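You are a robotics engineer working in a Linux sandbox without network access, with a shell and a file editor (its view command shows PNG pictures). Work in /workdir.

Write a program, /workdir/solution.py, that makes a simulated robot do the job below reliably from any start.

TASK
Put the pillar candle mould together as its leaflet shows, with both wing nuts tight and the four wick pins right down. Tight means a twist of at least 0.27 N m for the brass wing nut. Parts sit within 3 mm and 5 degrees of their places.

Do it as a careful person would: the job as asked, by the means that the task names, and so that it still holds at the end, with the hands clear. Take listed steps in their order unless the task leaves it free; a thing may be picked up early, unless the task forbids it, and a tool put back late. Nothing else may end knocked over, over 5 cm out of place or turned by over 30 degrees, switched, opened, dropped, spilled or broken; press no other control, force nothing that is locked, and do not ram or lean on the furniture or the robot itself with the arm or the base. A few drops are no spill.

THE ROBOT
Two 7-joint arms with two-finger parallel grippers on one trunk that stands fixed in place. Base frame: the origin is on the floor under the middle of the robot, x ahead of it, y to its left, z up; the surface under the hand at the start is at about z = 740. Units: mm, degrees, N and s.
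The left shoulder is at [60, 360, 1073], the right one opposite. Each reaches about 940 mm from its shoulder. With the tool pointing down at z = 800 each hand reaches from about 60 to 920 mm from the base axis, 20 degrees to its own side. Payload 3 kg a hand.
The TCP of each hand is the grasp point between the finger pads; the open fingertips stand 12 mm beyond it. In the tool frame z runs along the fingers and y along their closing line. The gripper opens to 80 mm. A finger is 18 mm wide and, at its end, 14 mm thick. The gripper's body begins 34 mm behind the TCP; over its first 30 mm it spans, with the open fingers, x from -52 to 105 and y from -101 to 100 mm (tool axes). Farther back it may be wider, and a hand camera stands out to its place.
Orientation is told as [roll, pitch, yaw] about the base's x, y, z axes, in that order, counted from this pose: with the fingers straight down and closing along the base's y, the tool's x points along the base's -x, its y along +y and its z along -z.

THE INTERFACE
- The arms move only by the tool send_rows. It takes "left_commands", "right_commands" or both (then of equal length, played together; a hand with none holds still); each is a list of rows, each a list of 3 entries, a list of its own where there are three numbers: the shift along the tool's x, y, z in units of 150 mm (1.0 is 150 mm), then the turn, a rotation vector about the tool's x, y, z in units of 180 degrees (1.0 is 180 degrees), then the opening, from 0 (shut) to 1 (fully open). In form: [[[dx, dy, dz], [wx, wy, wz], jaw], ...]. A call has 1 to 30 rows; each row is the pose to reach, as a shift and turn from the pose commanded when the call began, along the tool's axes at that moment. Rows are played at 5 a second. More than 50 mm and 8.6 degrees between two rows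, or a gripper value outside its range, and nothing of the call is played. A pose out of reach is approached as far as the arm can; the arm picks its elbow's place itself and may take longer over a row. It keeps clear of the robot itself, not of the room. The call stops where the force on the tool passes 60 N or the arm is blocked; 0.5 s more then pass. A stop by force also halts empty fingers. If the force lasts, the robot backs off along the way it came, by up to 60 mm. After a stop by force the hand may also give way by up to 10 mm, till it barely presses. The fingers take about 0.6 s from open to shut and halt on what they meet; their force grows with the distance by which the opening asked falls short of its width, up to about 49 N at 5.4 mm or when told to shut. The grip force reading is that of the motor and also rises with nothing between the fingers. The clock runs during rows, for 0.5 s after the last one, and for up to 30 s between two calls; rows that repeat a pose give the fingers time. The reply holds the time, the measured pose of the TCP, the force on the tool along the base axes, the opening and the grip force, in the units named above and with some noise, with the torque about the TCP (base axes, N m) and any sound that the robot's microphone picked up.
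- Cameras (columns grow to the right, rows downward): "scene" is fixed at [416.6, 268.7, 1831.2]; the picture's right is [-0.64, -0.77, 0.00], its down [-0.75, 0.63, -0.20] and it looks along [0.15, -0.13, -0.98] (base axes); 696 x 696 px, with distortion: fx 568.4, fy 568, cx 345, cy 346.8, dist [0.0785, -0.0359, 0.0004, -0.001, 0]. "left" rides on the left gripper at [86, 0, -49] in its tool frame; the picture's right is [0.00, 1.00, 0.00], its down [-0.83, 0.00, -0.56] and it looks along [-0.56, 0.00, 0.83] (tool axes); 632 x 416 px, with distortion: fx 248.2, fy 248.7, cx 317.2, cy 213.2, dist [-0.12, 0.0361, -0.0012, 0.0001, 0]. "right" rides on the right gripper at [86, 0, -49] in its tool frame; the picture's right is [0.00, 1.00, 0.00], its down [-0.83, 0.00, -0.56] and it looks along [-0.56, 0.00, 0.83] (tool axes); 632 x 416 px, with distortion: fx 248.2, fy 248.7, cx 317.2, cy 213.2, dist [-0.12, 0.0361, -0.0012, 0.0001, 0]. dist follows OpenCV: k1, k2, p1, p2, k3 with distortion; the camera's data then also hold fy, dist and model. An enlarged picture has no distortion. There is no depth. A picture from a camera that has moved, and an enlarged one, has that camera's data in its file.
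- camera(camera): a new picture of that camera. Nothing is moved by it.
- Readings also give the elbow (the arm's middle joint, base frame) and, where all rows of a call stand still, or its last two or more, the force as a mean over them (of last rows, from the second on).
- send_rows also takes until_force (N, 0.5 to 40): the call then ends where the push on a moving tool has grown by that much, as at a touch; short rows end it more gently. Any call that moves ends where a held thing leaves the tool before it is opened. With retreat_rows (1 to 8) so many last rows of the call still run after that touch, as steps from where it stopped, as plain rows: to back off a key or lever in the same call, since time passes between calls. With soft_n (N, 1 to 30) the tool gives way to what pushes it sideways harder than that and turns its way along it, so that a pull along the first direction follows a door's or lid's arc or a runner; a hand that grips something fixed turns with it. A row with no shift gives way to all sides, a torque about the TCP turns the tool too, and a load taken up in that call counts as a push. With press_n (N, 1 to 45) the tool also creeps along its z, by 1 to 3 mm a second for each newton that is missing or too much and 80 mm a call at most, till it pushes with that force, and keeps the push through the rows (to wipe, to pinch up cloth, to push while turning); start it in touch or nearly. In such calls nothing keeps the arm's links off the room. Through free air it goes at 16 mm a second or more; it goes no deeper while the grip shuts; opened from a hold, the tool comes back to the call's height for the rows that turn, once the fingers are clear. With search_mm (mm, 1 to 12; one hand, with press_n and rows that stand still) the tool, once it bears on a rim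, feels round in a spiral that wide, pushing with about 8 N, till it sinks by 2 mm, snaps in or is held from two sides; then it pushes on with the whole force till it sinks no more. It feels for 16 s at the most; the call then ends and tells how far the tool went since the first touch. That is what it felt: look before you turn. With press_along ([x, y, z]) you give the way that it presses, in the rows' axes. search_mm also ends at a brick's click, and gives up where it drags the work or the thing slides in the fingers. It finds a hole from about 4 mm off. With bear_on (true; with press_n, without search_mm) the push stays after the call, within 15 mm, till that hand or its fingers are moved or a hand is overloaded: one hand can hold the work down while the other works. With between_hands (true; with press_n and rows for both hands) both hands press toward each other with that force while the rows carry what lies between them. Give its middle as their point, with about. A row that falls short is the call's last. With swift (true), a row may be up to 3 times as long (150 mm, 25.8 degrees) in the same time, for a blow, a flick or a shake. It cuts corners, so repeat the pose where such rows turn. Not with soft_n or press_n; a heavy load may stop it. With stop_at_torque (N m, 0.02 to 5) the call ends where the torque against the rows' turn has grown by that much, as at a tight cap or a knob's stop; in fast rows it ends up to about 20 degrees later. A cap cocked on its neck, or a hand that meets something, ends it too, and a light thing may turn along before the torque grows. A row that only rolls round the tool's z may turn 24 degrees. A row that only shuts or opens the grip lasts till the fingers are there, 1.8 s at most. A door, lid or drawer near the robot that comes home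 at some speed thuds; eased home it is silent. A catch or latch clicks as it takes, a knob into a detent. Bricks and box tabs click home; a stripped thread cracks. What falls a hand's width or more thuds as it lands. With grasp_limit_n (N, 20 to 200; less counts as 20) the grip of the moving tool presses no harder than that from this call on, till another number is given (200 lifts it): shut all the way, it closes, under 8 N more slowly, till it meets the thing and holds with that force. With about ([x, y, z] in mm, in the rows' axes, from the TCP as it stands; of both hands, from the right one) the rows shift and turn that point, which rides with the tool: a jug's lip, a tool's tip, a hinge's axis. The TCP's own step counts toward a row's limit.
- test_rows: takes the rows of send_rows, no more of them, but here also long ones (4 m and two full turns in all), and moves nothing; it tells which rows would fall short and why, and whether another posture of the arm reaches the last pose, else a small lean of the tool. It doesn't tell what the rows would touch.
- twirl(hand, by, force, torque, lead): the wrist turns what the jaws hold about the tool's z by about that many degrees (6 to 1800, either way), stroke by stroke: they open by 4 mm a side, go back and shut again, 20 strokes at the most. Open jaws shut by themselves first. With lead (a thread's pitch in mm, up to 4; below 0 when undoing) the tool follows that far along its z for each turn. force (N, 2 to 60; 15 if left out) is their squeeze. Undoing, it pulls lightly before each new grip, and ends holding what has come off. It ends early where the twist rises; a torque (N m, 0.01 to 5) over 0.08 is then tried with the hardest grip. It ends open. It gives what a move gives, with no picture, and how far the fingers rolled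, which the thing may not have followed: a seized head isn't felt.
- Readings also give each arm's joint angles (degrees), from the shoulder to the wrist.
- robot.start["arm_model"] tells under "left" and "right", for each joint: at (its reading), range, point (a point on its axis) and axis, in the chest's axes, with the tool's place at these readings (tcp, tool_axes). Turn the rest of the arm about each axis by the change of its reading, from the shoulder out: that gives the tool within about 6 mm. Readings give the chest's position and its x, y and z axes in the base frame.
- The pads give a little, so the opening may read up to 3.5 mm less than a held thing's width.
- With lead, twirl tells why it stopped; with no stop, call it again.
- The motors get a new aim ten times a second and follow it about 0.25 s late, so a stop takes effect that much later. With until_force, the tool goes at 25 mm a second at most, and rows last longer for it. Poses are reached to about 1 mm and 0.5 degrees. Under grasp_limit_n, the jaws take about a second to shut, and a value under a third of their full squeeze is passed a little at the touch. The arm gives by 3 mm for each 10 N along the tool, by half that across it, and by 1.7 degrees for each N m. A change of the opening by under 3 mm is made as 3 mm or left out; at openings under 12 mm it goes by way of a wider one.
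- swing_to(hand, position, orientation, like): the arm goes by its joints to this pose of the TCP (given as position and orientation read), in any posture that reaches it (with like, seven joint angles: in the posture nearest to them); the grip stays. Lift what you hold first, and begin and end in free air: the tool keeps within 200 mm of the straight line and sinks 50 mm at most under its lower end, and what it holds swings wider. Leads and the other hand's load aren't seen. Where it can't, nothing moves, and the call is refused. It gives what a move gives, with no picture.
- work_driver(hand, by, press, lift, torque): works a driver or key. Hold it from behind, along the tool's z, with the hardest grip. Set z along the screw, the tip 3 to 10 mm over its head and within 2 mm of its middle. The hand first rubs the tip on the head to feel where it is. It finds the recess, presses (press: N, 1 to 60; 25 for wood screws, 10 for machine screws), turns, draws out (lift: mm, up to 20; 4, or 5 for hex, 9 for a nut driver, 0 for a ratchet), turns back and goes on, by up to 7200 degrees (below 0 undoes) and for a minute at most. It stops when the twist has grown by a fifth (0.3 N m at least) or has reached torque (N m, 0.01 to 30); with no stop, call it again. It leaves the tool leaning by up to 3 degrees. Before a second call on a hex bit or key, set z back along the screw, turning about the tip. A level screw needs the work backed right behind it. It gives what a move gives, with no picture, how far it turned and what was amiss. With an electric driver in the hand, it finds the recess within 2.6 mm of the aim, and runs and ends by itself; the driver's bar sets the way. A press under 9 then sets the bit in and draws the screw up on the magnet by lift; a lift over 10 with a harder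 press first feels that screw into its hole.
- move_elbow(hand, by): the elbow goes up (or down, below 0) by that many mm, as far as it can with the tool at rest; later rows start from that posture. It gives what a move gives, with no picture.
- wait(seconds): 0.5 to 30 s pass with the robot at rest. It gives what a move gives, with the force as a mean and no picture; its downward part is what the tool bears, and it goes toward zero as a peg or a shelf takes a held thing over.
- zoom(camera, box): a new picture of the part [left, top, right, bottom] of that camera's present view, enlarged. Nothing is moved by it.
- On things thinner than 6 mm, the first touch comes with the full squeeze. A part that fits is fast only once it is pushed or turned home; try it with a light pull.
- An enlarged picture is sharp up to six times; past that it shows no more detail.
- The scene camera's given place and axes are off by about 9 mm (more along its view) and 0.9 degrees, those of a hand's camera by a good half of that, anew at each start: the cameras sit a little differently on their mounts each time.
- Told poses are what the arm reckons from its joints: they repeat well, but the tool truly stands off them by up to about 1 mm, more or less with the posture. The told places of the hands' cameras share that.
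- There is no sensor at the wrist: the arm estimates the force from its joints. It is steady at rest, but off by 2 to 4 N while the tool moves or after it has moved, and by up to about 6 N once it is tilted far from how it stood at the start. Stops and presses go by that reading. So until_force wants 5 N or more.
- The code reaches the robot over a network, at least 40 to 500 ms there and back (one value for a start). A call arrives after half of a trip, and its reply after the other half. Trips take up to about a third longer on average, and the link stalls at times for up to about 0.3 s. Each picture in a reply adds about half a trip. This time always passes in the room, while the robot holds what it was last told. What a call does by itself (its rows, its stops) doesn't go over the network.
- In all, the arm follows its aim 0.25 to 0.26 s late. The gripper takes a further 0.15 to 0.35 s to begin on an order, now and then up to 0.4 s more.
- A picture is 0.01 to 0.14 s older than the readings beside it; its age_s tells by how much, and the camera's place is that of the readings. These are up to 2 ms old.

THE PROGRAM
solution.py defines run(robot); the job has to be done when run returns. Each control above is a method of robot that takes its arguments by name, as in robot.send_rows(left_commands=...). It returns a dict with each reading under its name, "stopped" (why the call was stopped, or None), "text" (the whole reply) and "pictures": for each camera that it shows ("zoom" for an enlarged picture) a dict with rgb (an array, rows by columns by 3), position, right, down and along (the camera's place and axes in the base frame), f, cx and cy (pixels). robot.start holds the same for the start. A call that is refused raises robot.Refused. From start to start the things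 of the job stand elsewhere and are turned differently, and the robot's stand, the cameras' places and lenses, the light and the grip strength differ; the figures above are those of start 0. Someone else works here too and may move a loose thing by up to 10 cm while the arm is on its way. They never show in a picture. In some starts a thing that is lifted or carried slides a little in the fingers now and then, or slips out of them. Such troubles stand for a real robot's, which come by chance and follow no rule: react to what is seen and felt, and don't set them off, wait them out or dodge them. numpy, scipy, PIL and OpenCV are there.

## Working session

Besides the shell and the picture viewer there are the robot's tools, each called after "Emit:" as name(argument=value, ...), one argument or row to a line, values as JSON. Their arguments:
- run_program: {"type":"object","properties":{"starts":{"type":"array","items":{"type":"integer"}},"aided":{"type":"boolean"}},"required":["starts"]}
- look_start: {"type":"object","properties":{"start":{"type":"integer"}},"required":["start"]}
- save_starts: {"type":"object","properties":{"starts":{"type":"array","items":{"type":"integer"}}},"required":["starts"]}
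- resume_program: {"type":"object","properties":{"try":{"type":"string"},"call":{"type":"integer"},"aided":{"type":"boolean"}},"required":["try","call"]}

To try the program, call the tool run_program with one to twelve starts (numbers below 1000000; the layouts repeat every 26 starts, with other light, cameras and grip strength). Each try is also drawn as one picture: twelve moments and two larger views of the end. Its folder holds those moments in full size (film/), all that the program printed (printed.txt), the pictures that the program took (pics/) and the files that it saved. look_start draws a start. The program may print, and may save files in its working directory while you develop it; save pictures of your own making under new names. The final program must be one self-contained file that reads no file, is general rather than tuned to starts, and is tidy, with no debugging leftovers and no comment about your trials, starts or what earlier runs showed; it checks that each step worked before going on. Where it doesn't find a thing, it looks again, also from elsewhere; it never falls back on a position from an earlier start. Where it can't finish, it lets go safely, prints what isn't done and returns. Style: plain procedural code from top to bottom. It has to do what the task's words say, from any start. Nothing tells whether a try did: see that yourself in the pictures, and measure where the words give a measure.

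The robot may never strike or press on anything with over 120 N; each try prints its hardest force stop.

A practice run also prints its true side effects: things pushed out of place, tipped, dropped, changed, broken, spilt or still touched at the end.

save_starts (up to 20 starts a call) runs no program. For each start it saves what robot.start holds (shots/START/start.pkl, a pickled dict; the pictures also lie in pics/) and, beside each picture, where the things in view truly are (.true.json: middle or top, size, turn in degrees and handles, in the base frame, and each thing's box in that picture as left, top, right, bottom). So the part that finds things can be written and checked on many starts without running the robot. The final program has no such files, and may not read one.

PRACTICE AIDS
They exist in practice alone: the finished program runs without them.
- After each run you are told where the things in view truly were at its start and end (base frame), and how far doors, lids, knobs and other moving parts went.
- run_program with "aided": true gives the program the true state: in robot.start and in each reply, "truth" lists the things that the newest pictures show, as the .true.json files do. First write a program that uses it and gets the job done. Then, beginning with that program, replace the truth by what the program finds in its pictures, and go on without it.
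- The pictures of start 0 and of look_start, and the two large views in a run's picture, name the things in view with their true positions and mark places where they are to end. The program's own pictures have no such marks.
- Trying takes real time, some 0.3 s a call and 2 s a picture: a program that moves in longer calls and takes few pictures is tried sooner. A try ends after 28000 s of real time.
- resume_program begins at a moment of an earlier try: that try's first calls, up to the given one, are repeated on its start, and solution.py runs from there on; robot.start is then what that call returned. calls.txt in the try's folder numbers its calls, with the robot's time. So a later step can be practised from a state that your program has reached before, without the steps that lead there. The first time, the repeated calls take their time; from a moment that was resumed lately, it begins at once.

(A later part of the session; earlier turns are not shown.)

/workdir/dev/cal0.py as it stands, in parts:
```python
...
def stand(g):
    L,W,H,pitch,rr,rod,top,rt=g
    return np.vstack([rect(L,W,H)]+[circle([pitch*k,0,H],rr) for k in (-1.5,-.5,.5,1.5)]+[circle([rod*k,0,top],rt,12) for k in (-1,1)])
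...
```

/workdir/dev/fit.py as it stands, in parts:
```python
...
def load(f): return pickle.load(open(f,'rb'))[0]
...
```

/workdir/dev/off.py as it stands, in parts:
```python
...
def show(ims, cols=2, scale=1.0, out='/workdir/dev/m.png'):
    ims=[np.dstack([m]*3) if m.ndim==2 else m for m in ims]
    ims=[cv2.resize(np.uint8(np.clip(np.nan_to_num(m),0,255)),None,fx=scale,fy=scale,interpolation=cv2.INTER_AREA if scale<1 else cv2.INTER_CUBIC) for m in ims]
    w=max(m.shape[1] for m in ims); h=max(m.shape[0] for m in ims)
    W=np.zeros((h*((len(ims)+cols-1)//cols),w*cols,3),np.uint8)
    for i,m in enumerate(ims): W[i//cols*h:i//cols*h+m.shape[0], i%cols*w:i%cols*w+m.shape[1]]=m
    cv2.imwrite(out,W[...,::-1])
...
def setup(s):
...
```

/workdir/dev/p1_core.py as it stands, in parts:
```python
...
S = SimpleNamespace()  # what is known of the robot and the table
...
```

View /workdir/dev/m.png

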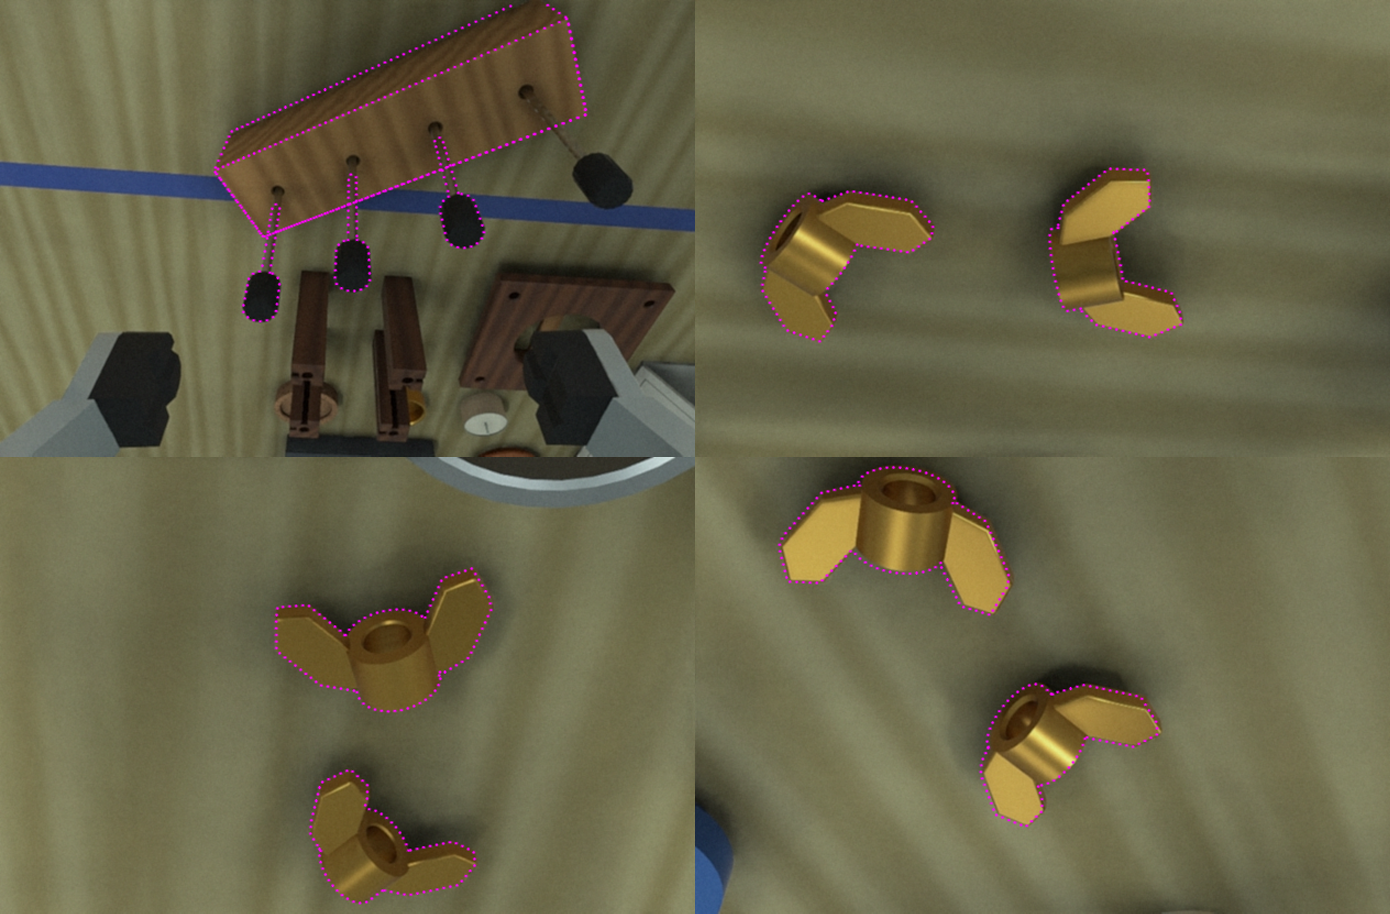

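```bash
cd /workdir; ls; ls dev runs; cat dev/p1_core.py
```

```text
dev
pics
runs
shots
solution.py
start0
dev:
a.png
b.png
base.py
cal0.npy
cal0.py
fit.py
guide.png
h0.png
h1.png
h2.png
hand.py
m.png
meas.py
mont.py
off.py
p1_core.py
p2_vision.py
plate.png
plug.png
t1.py
t2.py
t3.py
tube.png
x_survey.py

runs:
002_start1
003_start0
005_start0
006_start0
007_start0
008_start10
008_start12
008_start14
008_start26
008_start3
008_start6
"""Puts the pillar candle mould together: plugs, tubes, top plate, wing nuts, pin guides, wick pins.

Lengths are in mm and angles in degrees. A pose is a pair (position, rotation matrix) in the base
frame. The tool's attitude is (yaw, tilt, roll): a positive tilt lifts the hand's camera.
"""
from types import SimpleNamespace

import cv2
import numpy as np
from scipy.optimize import least_squares
from scipy.spatial.transform import Rotation

S = SimpleNamespace()  # what is known of the robot and the table

UP = np.array([0.0, 0.0, 1.0])
SHOULDER = {"left": np.array([60.0, 360.0, 1073.0]), "right": np.array([60.0, -360.0, 1073.0])}
SIDE = {"left": 1, "right": -1}

SEATS = (-81.0, -27.0, 27.0, 81.0)  # along the stand, from its middle
RODS = (-128.0, 128.0)
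STAND_TOP, SEAT_FLOOR, ROD_TOP = 14.0, 11.0, 113.0  # above the table
PLUG_FLANGE, TUBE_HEIGHT, PLATE_THICK = 13.0, 70.0, 8.0
PLATE_TOP = SEAT_FLOOR + PLUG_FLANGE + TUBE_HEIGHT + PLATE_THICK
PLATE_ON_REST = 20.0
PIN_LENGTH, PIN_IN_HOLDER = 116.0, 5.0
THREAD_PITCH = 1.25


# ---------------------------------------------------------------- geometry

def vec(*values):
    return np.array(values, float)


def turn(axes, angles):
    return Rotation.from_euler(axes, angles, degrees=True).as_matrix()


def wrap(angle, period=360):
    return (angle + period / 2) % period - period / 2


def heading(direction):
    return np.degrees(np.arctan2(direction[1], direction[0]))


def length(v):
    return np.linalg.norm(v, axis=-1)


def frame(attitude):
    return turn("z", attitude[0]) @ np.diag([-1.0, 1.0, -1.0]) @ turn("YX", attitude[1:])


def carry(pose, points):
    return np.asarray(points, float) @ pose[1].T + pose[0]


def chain(first, second):
    return carry(first, second[0]), first[1] @ second[1]


def inverse(pose):
    return -pose[0] @ pose[1], pose[1].T


def upright(position, yaw=0.0):
    return np.array(position, float), turn("z", yaw)


def lean(pose):
    return np.degrees(np.arccos(np.clip(pose[1][2, 2], -1, 1)))


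def ring(radius, z, x=0.0):
    a = np.radians(np.arange(0, 360, 6))
    return np.column_stack([x + radius * np.cos(a), radius * np.sin(a), np.full(len(a), z)])


def drum(radius, low, high, x=0.0):
    return np.vstack([ring(radius, low, x), ring(radius, high, x)])


def block(xs, ys, zs):
    return np.array([(x, y, z) for x in xs for y in ys for z in zs], float)


def wing(side):
    rim = [(7.0, 1.5), (14.0, 4.5), (20.5, 14.5), (18.0, 21.0), (14.0, 20.0), (7.0, 11.0)]
    return np.array([(side * x, y, z) for x, z in rim for y in (-1.8, 1.8)])


# Each shape is (convex solids, convex marks on its top), with the origin under its middle.
SHAPES = {
    "plug": ([drum(23, 1, 13), np.vstack([drum(18.7, 13, 19.5), ring(16.4, 22)])], [ring(16.2, 22)]),
    "tube": ([drum(21.8, 0, 70)], [ring(21.8, 70), ring(19.1, 69.2)]),
    "guide": ([drum(19, 6, 15), drum(14.5, 1, 6)], [ring(19, 15), ring(11.9, 14.4), ring(5.9, 15)]),
    "pin": ([drum(7, 98, 116), drum(2, 3, 98)], []),
    "nut": ([drum(7.5, 0, 11), wing(1), wing(-1)], []),
    "plate": ([], [block((-142, 142), (-26, 26), (PLATE_THICK,))]
              + [ring(15.5, PLATE_THICK, x) for x in SEATS]),
    "stand": ([], [block((-147.8, 147.8), (-36.8, 36.8), (STAND_TOP,))]
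              + [ring(3, ROD_TOP, x) for x in RODS] + [ring(24.5, STAND_TOP, x) for x in SEATS]),
}


# ---------------------------------------------------------------- moving the arms

def reading(hand, name):
    return np.array(S.reply[hand + "_" + name], float)


def tool_pose(hand):
    return reading(hand, "position"), turn("xyz", reading(hand, "orientation")) @ frame((0, 0, 0))


def bearing(hand, position):
    return heading(position - SHOULDER[hand])


def tool_attitude(hand):
    """The measured attitude, with the yaw unwrapped as the wrist joint has it."""
    position, axes = tool_pose(hand)
    rough = bearing(hand, position) + SIDE[hand] * reading(hand, "joint angles")[6]
    yaw = rough + wrap(heading(axes[:, 1]) - 90 - rough)
    tilt, roll, rest = Rotation.from_matrix(frame((yaw, 0, 0)).T @ axes).as_euler("YXZ", degrees=True)
    return vec(yaw - rest, tilt, roll)


def resync(hand):
    S.at[hand], S.att[hand] = reading(hand, "position"), tool_attitude(hand)


def send(hand, rows, **options):
    S.reply = S.robot.send_rows(**{hand + "_commands": rows}, **options)
    return S.reply["stopped"]


def row(shift, rotation, opening):
    return [(np.asarray(shift) / 150).tolist(), (np.asarray(rotation) / 180).tolist(), float(opening) / 80]


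def move(hand, position=None, attitude=None, step=45.0, rest=1, **options):
    """Goes straight to a pose. Returns why the arm stopped early, or None."""
    goal = S.at[hand] if position is None else np.array(position, float)
    end = S.att[hand] if attitude is None else np.array(attitude, float)
    while True:
        start, begin = S.at[hand], S.att[hand]
        axes = frame(begin)
        count = int(max(1, np.ceil(length(goal - start) / step), np.ceil(length(end - begin) / 8)))
        rows = []
        for k in range(1, min(count, 20) + 1):
            S.at[hand], S.att[hand] = start + (goal - start) * k / count, begin + (end - begin) * k / count
            rotation = Rotation.from_matrix(axes.T @ frame(S.att[hand])).as_rotvec(degrees=True)
            rows.append(row((S.at[hand] - start) @ axes, rotation, S.jaw[hand]))
        stopped = send(hand, rows + rows[-1:] * rest, **options)
        off, askew = reading(hand, "position") - S.at[hand], tool_attitude(hand) - S.att[hand]
        if stopped or length(off) > 2.5 or length(askew) > 1.5:
            resync(hand)
        else:
            S.at[hand], S.att[hand] = S.at[hand] + 0.4 * off, S.att[hand] + 0.4 * askew
        if not stopped and length(off) > 12:
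            stopped = "fell short"
        if stopped or count <= 20:
            return stopped


def set_jaws(hand, opening, **options):
    S.jaw[hand] = opening
    send(hand, [row((0, 0, 0), (0, 0, 0), opening)] * 3, **options)
    return float(reading(hand, "opening"))


def pause(seconds=0.5):
    S.reply = S.robot.wait(seconds=seconds)


# ---------------------------------------------------------------- pictures

def camera_pose(picture):
    axes = np.column_stack([picture["right"], picture["down"], picture["along"]])
    return np.array(picture["position"], float), Rotation.from_matrix(axes).as_matrix()


def nudged(pose, change):
    return chain(pose, (change[:3], Rotation.from_rotvec(change[3:], degrees=True).as_matrix()))


def project(view, points, eye=None):
    x, y, z = carry(inverse(eye or view.eye), np.atleast_2d(points)).T
    x, y = x / np.maximum(z, 5), y / np.maximum(z, 5)
    k1, k2, p1, p2, k3 = view.lens.get("dist", np.zeros(5))
    r2 = np.minimum(x * x + y * y, 9)
    gain = 1 + r2 * (k1 + r2 * (k2 + r2 * k3))
    u = x * gain + 2 * p1 * x * y + p2 * (r2 + 2 * x * x)
    v = y * gain + 2 * p2 * x * y + p1 * (r2 + 2 * y * y)
    lens = view.lens
    return np.column_stack([lens["f"] * u + lens["cx"], lens.get("fy", lens["f"]) * v + lens["cy"]])


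def fingers(opening):
    pieces = [block((-22, 22), np.linspace(-100, 100, 9), (-34, -60))]
    for side in (-1, 1):
        def across(*offsets):
            return [side * (opening / 2 + offset) for offset in offsets]
        pieces.append(block((-10, 10), across(-1, 15), (-7, 13)))
        pieces.append(np.vstack([block((-10, 10), across(6, 15), (-6,)), block((-12, 12), across(4, 27), (-25, -35))]))
    return pieces


def cover(view, pieces, grow):
    """The mask of the pixels that these convex pieces cover, grown by some pixels."""
    mask = np.zeros(view.rgb.shape[:2], np.uint8)
    for piece in pieces:
        cv2.fillConvexPoly(mask, cv2.convexHull(np.int32(project(view, piece).clip(-5000, 5000).round())), 1)
    kernel = np.ones((2 * abs(grow) + 1,) * 2, np.uint8)
    return (cv2.dilate if grow > 0 else cv2.erode)(mask, kernel) > 0


def look(hand, points=None, margin=0.0):
    """A picture from a hand's camera, enlarged to the points and a margin round them if given."""
    if points is None:
        picture = S.robot.camera(camera=hand)["pictures"][hand]
    else:
        eye = nudged(chain(tool_pose(hand), S.mount[hand]), S.mount_error[hand])
        pixels = project(SimpleNamespace(eye=eye, lens=S.lens[hand]), points)
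        size = vec(*S.lens[hand]["rgb"].shape[1::-1])
        border = margin * S.lens[hand]["f"] / length(np.atleast_2d(points) - eye[0]).min()
        low, high = (pixels.min(0) - border).clip(0, size), (pixels.max(0) + border).clip(0, size)
        half = size / 2 * np.clip(((high - low) / size).max(), 0.2, 0.98)
        middle = ((low + high) / 2).clip(half, size - half)
        box = [int(round(v)) for v in np.r_[middle - half, middle + half]]
        picture = S.robot.zoom(camera=hand, box=box)["pictures"]["zoom"]
    told = camera_pose(picture)
    view = SimpleNamespace(hand=hand, lens=picture, rgb=picture["rgb"], told=told,
                           eye=nudged(told, S.mount_error[hand]), tool=chain(told, inverse(S.mount[hand])))
    view.soft = cv2.GaussianBlur(np.float32(view.rgb), (0, 0), 0.8)
    own = [carry(view.tool, piece) for piece in fingers(reading(hand, "opening"))]
    view.hidden = cover(view, own, int(picture["f"] / (90 if hand in S.calibrated else 25)))
    return view


def aim(hand, target, distance, attitude):
    """Where the tool has to be for its camera to face the target from that distance."""
    eye, axes = S.mount[hand]
    return target - frame(attitude) @ (eye + distance * (axes[:, 2] - 0.1 * axes[:, 1]))


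def begin(robot):
    S.robot, S.reply, S.table = robot, robot.start, 740.0
    S.at, S.att, S.jaw, S.lens, S.mount, S.mount_error, S.wood = ({} for _ in range(7))
    S.calibrated = set()
    for hand in SIDE:
        resync(hand)
        S.jaw[hand] = 80.0
        S.lens[hand] = robot.start["pictures"][hand]
        S.mount[hand] = chain(inverse(tool_pose(hand)), camera_pose(S.lens[hand]))
        S.mount_error[hand] = np.zeros(6)
```

```bash
cd /workdir; cat dev/p2_vision.py; cat dev/off.py; cat dev/x_survey.py; cat dev/mont.py
```

```text
# ---------------------------------------------------------------- fitting shapes to pictures

def outline(view, shape, pose, blockers):
    """Points on the shape's visible edges, in its own frame, and the edges' normals in the picture."""
    solids, marks = shape
    hidden = view.hidden | cover(view, blockers, 3)
    inner = cover(view, [carry(pose, solid) for solid in solids], -2)
    points, normals = [], []
    for number, piece in enumerate(solids + marks):
        corners = project(view, carry(pose, piece)).clip(-5000, 5000)
        order = cv2.convexHull(np.float32(corners), returnPoints=False).ravel()
        order = np.r_[order, order[0]]
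        way = np.r_[0, np.cumsum(length(np.diff(corners[order], axis=0)))]
        stops = np.linspace(0, way[-1], int(np.clip(way[-1] / 6, 14, 140)), endpoint=False) + 1
        here, ahead = (np.column_stack([np.interp(stops + d, way, c) for c in piece[order].T]) for d in (0, 0.5))
        pixels = project(view, carry(pose, here))
        along = project(view, carry(pose, ahead)) - pixels
        keep = (pixels > 4).all(1) & (pixels < vec(*hidden.shape[::-1]) - 5).all(1) & (length(along) > 1e-6)
        u, v = np.int32(pixels[keep].round()).T
        keep[keep] = ~(hidden[v, u] | (inner[v, u] & (number < len(solids))))
        points.append(here[keep])
        normals.append(along[keep, ::-1] * (1, -1) / length(along[keep])[:, None])
    return np.vstack(points), np.vstack(normals)


def sample(image, pixels):
    pixels = np.float32(pixels)
    return cv2.remap(image, pixels[..., 0], pixels[..., 1], cv2.INTER_LINEAR, borderMode=cv2.BORDER_REPLICATE)


def contrast(image, pixels, normals):
    """The strength of an edge across these normals, relative to the brightness there."""
    one, other = sample(image, pixels + 0.7 * normals), sample(image, pixels - 0.7 * normals)
    return length(one - other) / (length(one + other) / 2 + 60)


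def best_shift(view, pixels, normals, reach):
    """The shift of an outline, within reach, that lays it best on the picture's edges."""
    step = max(reach / 16, 1.0)
    image = cv2.GaussianBlur(view.soft, (0, 0), 0.6 * step)
    shifts = np.mgrid[-16:17, -16:17].reshape(2, -1).T * step
    shifts = shifts[length(shifts) <= reach]
    votes = np.sqrt(contrast(image, pixels + shifts[:, None], normals * step)).mean(1)
    return shifts[np.argmax(votes * (1 - 0.08 * (length(shifts) / reach) ** 2))]


def nearest_edges(view, pixels, normals, reach):
    """Where the picture has an edge across each outline point, and whether it has one."""
    steps = np.arange(-reach - 0.5, reach + 0.6, 0.5)
    line = pixels[:, None] + steps[:, None] * normals[:, None]
    along = (normals[:, ::-1] * (1, -1))[:, None]
    strength = sum(contrast(view.soft, line + k * along, normals[:, None]) for k in (-1.5, 0, 1.5)) / 3
    before, middle, after = strength[:, :-2], strength[:, 1:-1], strength[:, 2:]
    peaks = middle * (middle >= before) * (middle > after) * np.exp(-0.7 * (steps[1:-1] / reach) ** 2)
    best = np.arange(len(pixels)), peaks.argmax(1)
    bend = np.minimum(before[best] - 2 * middle[best] + after[best], -1e-9)
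    offset = steps[1:-1][best[1]] + np.clip(0.25 * (before[best] - after[best]) / bend, -0.5, 0.5)
    return pixels + offset[:, None] * normals, peaks[best] > 0.02


def misfit(match, pose, eye=None):
    view, points, normals, edges = match
    return ((project(view, carry(pose, points), eye) - edges) * normals).sum(1)


def soften(errors, scale):
    return np.sign(errors) * scale * np.sqrt(np.log1p((errors / scale) ** 2))


def fit(views, shape, guess, spread, reach=0.0, blockers=(), axes=np.eye(3)):
    """Fits a shape's pose to the edges in some pictures.

    spread says how far the guess may be off along and about the axes, reach how far to search first.
    Returns the pose, the share of the outline that lies on edges, and the matched edges.
    """
    def posed(change):
        change = change * spread
        return guess[0] + axes @ change[:3], Rotation.from_rotvec(axes @ change[3:], degrees=True).as_matrix() @ guess[1]

    change, spread = np.zeros(6), np.array(spread, float)
    for window in [0] * bool(reach) + [9, 6, 4, 2.5, 2.5]:
        matches, total = [], 0
        for view in views:
            points, normals = outline(view, shape, posed(change), blockers)
            if len(points) < 10:
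                continue
            pixels, total = project(view, carry(posed(change), points)), total + len(points)
            if window:
                edges, found = nearest_edges(view, pixels, normals, window)
            else:
                scale = view.lens["f"] / (carry(guess, points.mean(0)) - view.eye[0]).dot(view.eye[1][:, 2])
                edges, found = pixels + best_shift(view, pixels, normals, max(reach * scale, 2)), slice(None)
            matches.append((view, points[found], normals[found], edges[found]))
        if total < 10:
            return guess, 0.0, []

        def errors(trial):
            misfits = np.concatenate([misfit(match, posed(trial)) for match in matches])
            return np.r_[soften(misfits, max(window / 4, 0.7) if window else 20) * np.sqrt(100 / total), trial]
        change = least_squares(errors, change, method="lm", x_scale="jac", max_nfev=120).x
    pose = posed(change)
    return pose, sum((abs(misfit(match, pose)) < 1.3).sum() for match in matches) / total, matches


# ---------------------------------------------------------------- searching the table

CELL = 2.0
GRID = np.stack(np.meshgrid(np.arange(250, 1060, CELL), np.arange(-400, 760, CELL), indexing="ij"), -1)


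def from_above(view, height):
    """The picture laid out on a level plane above the table, as log colours, and where it is seen."""
    points = np.dstack([GRID, np.full(GRID.shape[:2], S.table + height)])
    pixels = project(view, points.reshape(-1, 3)).reshape(GRID.shape)
    inside = (pixels > 1).all(2) & (pixels < vec(*view.hidden.shape[::-1]) - 2).all(2)
    inside &= (points - view.eye[0]) @ view.eye[1][:, 2] > 40
    steep = length(GRID - view.eye[0][:2]) < 1.25 * (view.eye[0][2] - S.table - height)
    return np.log(sample(view.soft, pixels) + 12), inside & steep & (sample(np.float32(view.hidden), pixels) == 0)


def hues(view, tone):
    """How much redder, bluer and brighter than the table top these log colours are."""
    r, g, b = np.moveaxis(tone - S.wood[view.hand], -1, 0)
    return r - g, b - (r + g) / 2, (r + g + b) / 3


def ramp(values, low, high):
    return np.float32(np.clip((values - low) / (high - low), 0, 1))


def learn_wood(view):
    tone, seen = from_above(view, 0)
    S.wood[view.hand] = np.median(tone[seen & (GRID[..., 0] < 750) & (abs(GRID[..., 1] - 150) < 300)], axis=0)


def find_bar(view, kind):
    """The best place for the stand or the plate in a picture, as (score, pose)."""
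    half, top = ((148, 37), STAND_TOP) if kind == "stand" else ((142, 26), PLATE_ON_REST)
    tone, seen = from_above(view, top)
    red, blue, bright = hues(view, tone)
    grey = cv2.resize(np.where(seen, ramp(blue - red, 0.12, 0.28) * ramp(bright, -0.7, -0.4), 0.5), None,
                      fx=0.5, fy=0.5, interpolation=cv2.INTER_AREA)
    best = 0.0, None
    for yaw in range(-180, 0, 2):
        u, v = abs(np.mgrid[-42:43, -42:43].transpose(1, 2, 0) * 2 * CELL @ turn("z", yaw)[:2, :2]).transpose(2, 0, 1)
        body = (u < half[0]) & (v < half[1])
        holes = (np.hypot(np.minimum(abs(u - SEATS[2]), abs(u - SEATS[3])), v) < 13) & (kind == "plate")
        ends, sides = (u < half[0] + 16) & (v < half[1]) & ~body, (u < half[0]) & (v < half[1] + 14) & ~body
        parts = (body & ~holes, 1.0), (ends, -0.3), (sides, -0.7), (holes, -0.5)
        kernel = sum(weight * part / max(part.sum(), 1) for part, weight in parts)
        score = cv2.filter2D(grey, -1, np.float32(kernel))
        i, j = np.unravel_index(score.argmax(), score.shape)
        if score[i, j] > best[0]:
            base = S.table + (0 if kind == "stand" else PLATE_ON_REST - PLATE_THICK)
            best = float(score[i, j]), upright([*(GRID[2 * i, 2 * j] + CELL / 2), base], yaw)
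    return best


def rods(stand):
    return [carry(stand, drum(4, STAND_TOP, ROD_TOP - 9, x)) for x in RODS]


def solve_mount(hand, matches, stand, stand_spread):
    """Finds how a camera truly sits on its hand, from the stand's edges in several pictures."""
    def errors(x):
        pose = chain(stand, upright(x[6:9], x[9]))
        misfits = [soften(misfit(m, pose, nudged(m[0].told, x[:6])), 0.8) * np.sqrt(30 / len(m[1])) for m in matches]
        return np.r_[np.concatenate(misfits), x[:6] / vec(5, 5, 8, 0.6, 0.6, 0.6) / 2, x[6:] / stand_spread / 2]
    x = least_squares(errors, np.zeros(10), x_scale="jac").x
    S.mount_error[hand] = x[:6]
    return chain(stand, upright(x[6:9], x[9]))
import pickle, glob, json, numpy as np, cv2
from types import SimpleNamespace
np.set_printoptions(suppress=True, linewidth=200, precision=2)
for f in sorted(glob.glob('/workdir/dev/p[0-9]_*.py')): exec(open(f).read())
def loadv(f):
    v = SimpleNamespace(**pickle.load(open(f,'rb')))
    v.soft = cv2.GaussianBlur(np.float32(v.rgb), (0, 0), 0.8)
    return v
def show(ims, cols=2, scale=1.0, out='/workdir/dev/m.png'):
    ims=[np.dstack([m]*3) if m.ndim==2 else m for m in ims]
    ims=[cv2.resize(np.uint8(np.clip(np.nan_to_num(m),0,255)),None,fx=scale,fy=scale,interpolation=cv2.INTER_AREA if scale<1 else cv2.INTER_CUBIC) for m in ims]
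    w=max(m.shape[1] for m in ims); h=max(m.shape[0] for m in ims)
    W=np.zeros((h*((len(ims)+cols-1)//cols),w*cols,3),np.uint8)
    for i,m in enumerate(ims): W[i//cols*h:i//cols*h+m.shape[0], i%cols*w:i%cols*w+m.shape[1]]=m
    cv2.imwrite(out,W[...,::-1])
def truth(s):
    T={}
    for t in json.load(open(f'/workdir/shots/{s%26}/pics/000_scene.true.json'))['things']:
        T.setdefault(t['name'].split()[-1],[]).append(t)
    return T

def overlay(view, shape, pose, blockers=(), im=None, col=(255,0,255)):
    if im is None: im=view.rgb.copy()
    pts,n=outline(view,shape,pose,blockers)
    if len(pts):
        for u,v in project(view,carry(pose,pts)): cv2.circle(im,(int(u*16),int(v*16)),10,col,-1,cv2.LINE_AA,4)
    return im
def setup(s):
    S.table=740.; S.wood={}; S.mount_error={'left':np.zeros(6)}
    V=[loadv(f'/workdir/runs/008_start{s}/{n}.pkl') for n in ['o0','o1','o2','o3','o4','c0','c1','c2']]
    learn_wood(V[0]); sc,st=find_bar(V[0],'stand'); M=[]; Q=[]
    for v in V:
        p,q,m=fit([v],SHAPES['stand'],st,(10,10,10,.7,.7,3),25,rods(st)); Q.append(round(q,2))
        if q>0.5: M+=m
    st=solve_mount('left',M,st,vec(30,30,30,5)); S.table=st[0][2]; S.stand=st
    for v in V: v.eye=nudged(v.told,S.mount_error['left'])
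    return V,sc,Q
def oldview(f):
    pic,r=pickle.load(open(f,'rb')); told=camera_pose(pic); m=np.load('/workdir/dev/cal0.npy')[:6]
    o=r['left_orientation']; tool=(np.array(r['left_position']), turn('xyz',o)@frame((0,0,0)))
    v=SimpleNamespace(hand='left',lens=pic,rgb=pic['rgb'],told=told,eye=nudged(told,m),tool=tool)
    v.soft=cv2.GaussianBlur(np.float32(v.rgb),(0,0),0.8); v.hidden=cover(v,[carry(tool,p) for p in fingers(r['left_opening'])],4)
    return v
def tri(views,pix):
    return least_squares(lambda P: np.concatenate([project(v,P)[0]-p for v,p in zip(views,pix)]), [600,0,760.])
def shapefit(views, make, g0, poses, spread, iters=4):
    g=np.array(g0,float)
    for it in range(iters):
        poses=[fit(views,make(g),p,spread)[0] for p in poses]
        def cost(g):
            c=0
            for p in poses:
                for v in views:
                    pts,n=outline(v,make(g),p,()); px=project(v,carry(p,pts)); c+=np.sqrt(contrast(cv2.GaussianBlur(v.soft,(0,0),1.5 if it<2 else 0.6),px,n)).mean()
            return c
        best=cost(g)
        for st in (0.6,0.2):
            for i in range(len(g)):
                for sg in (1,-1):
                    while True:
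                        h=g.copy(); h[i]+=sg*st; c=cost(h)
                        if c<=best: break
                        g,best=h,c
    return g,poses


import pickle
def dump(name, view):
    d = dict(vars(view)); d.pop('tone'); d['lens'] = {k: v for k, v in d['lens'].items()}
    pickle.dump(d, open(name + '.pkl', 'wb'))
def run(robot):
    begin(robot)
    move('right', (380, -520, 1100), (0, 0, 0))
    for k, (p, a) in enumerate([((560, 150, 1100), (0, 15, 0)), ((540, 380, 1080), (0, 15, 0)), ((750, 380, 1080), (0, 10, 0)), ((700, 30, 1080), (-20, 10, 0)), ((540, -40, 1080), (-10, 15, 0))]):
        st = move('left', p, a)
        if st: print(k, st)
        dump(f'o{k}', look('left'))
    for k, (p, a) in enumerate([((600, 150, 980), (0, 0, 0)), ((650, 230, 980), (-90, 10, 0)), ((700, 150, 1000), (-180, 20, 0))]):
        st = move('left', p, a)
        if st: print(k, st)
        dump(f'c{k}', look('left'))
import sys
from PIL import Image
def mont(files, cols=2, out='/workdir/dev/m.png', scale=1.0):
    ims=[Image.open(f).convert('RGB') for f in files]
    ims=[m.resize((int(m.width*scale),int(m.height*scale)),Image.LANCZOS) for m in ims]
    w=max(m.width for m in ims); rows=[ims[i:i+cols] for i in range(0,len(ims),cols)]
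    H=sum(max(m.height for m in r) for r in rows)
    W=Image.new('RGB',(w*cols,H)); y=0
    for r in rows:
        for i,m in enumerate(r): W.paste(m,(i*w,y))
        y+=max(m.height for m in r)
    W.save(out)
if __name__=='__main__':
    mont(sys.argv[3:], int(sys.argv[1]), scale=float(sys.argv[2]))
```

View /workdir/start0/pics/000_scene.png

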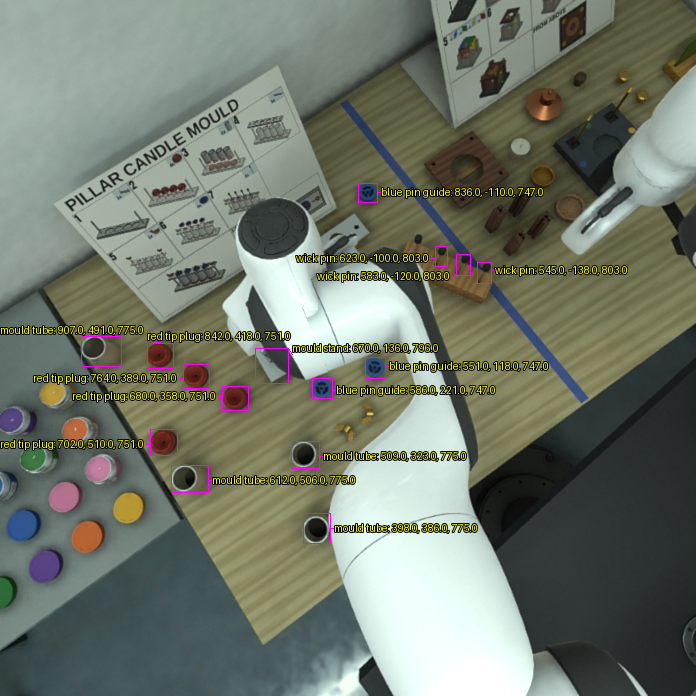

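```bash
cd /workdir/dev; cat > t4.py <<'E'
exec(open('off.py').read())
V,sc,Q=setup(26)
print(sc,Q,S.stand[0],S.mount_error)
show([v.rgb for v in V[:6]],2,1.3)
E
python3 t4.py; python3 - <<'E'
import json
t=json.load(open('/workdir/shots/0/pics/000_scene.true.json'))
for x in t['things']: print(x)
E
```

```text
0.9216751456260681 [np.float64(1.0), np.float64(0.96), np.float64(1.0), np.float64(1.0), np.float64(0.99), np.float64(0.99), np.float64(1.0), np.float64(0.99)] [668.91 134.25 741.56] {'left': array([ 2.78, -1.35, -6.12, -0.03,  0.24, -0.03])}
{'name': 'mould stand', 'centre': [670.0, 136.0, 796.0], 'size': [296.0, 74.0, 113.0], 'yaw': -99.0, 'tilt': 0, 'foot_top_z': [740.0, 853.0], 'box': [255, 348, 288, 383]}
{'name': 'red tip plug', 'centre': [702.0, 510.0, 751.0], 'size': [46.0, 46.0, 22.0], 'yaw': -131.0, 'tilt': 0, 'foot_top_z': [740.0, 762.0], 'box': [150, 429, 177, 455]}
{'name': 'mould tube', 'centre': [612.0, 506.0, 775.0], 'size': [44.0, 42.0, 70.0], 'yaw': 60.0, 'tilt': 0, 'foot_top_z': [740.0, 810.0], 'box': [171, 465, 208, 492]}
{'name': 'blue pin guide', 'centre': [836.0, -110.0, 747.0], 'size': [38.0, 36.0, 15.0], 'yaw': 60.0, 'tilt': 0, 'foot_top_z': [740.0, 755.0], 'box': [358, 183, 377, 202]}
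{'name': 'wick pin', 'centre': [545.0, -138.0, 803.0], 'size': [14.0, 14.0, 116.0], 'yaw': -65.0, 'tilt': 1, 'foot_top_z': [745.0, 861.0], 'box': [477, 262, 491, 283]}
{'name': 'red tip plug', 'centre': [764.0, 389.0, 751.0], 'size': [46.0, 46.0, 22.0], 'yaw': 11.0, 'tilt': 0, 'foot_top_z': [740.0, 762.0], 'box': [183, 364, 209, 388]}
{'name': 'mould tube', 'centre': [509.0, 323.0, 775.0], 'size': [44.0, 42.0, 70.0], 'yaw': 128.0, 'tilt': 0, 'foot_top_z': [740.0, 810.0], 'box': [291, 441, 319, 468]}
{'name': 'blue pin guide', 'centre': [551.0, 118.0, 747.0], 'size': [38.0, 36.0, 15.0], 'yaw': 159.0, 'tilt': 0, 'foot_top_z': [740.0, 755.0], 'box': [365, 357, 385, 378]}
{'name': 'wick pin', 'centre': [583.0, -120.0, 803.0], 'size': [14.0, 14.0, 116.0], 'yaw': -65.0, 'tilt': 1, 'foot_top_z': [745.0, 861.0], 'box': [456, 254, 470, 275]}
{'name': 'red tip plug', 'centre': [680.0, 358.0, 751.0], 'size': [46.0, 46.0, 22.0], 'yaw': 70.0, 'tilt': 0, 'foot_top_z': [740.0, 762.0], 'box': [222, 386, 248, 410]}
{'name': 'mould tube', 'centre': [398.0, 386.0, 775.0], 'size': [44.0, 42.0, 70.0], 'yaw': -179.0, 'tilt': 0, 'foot_top_z': [740.0, 810.0], 'box': [303, 513, 330, 543]}
{'name': 'blue pin guide', 'centre': [461.0, 66.0, 747.0], 'size': [38.0, 36.0, 15.0], 'yaw': -54.0, 'tilt': 0, 'foot_top_z': [740.0, 755.0]}
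{'name': 'wick pin', 'centre': [623.0, -100.0, 803.0], 'size': [14.0, 14.0, 116.0], 'yaw': -65.0, 'tilt': 1, 'foot_top_z': [745.0, 861.0], 'box': [435, 246, 447, 266]}
{'name': 'red tip plug', 'centre': [842.0, 418.0, 751.0], 'size': [46.0, 46.0, 22.0], 'yaw': -108.0, 'tilt': 0, 'foot_top_z': [740.0, 762.0], 'box': [147, 343, 173, 368]}
{'name': 'mould tube', 'centre': [907.0, 491.0, 775.0], 'size': [44.0, 42.0, 70.0], 'yaw': 88.0, 'tilt': 0, 'foot_top_z': [740.0, 810.0], 'box': [81, 336, 121, 366]}
{'name': 'blue pin guide', 'centre': [586.0, 221.0, 747.0], 'size': [38.0, 36.0, 15.0], 'yaw': 168.0, 'tilt': 0, 'foot_top_z': [740.0, 755.0], 'box': [312, 378, 332, 398]}
```

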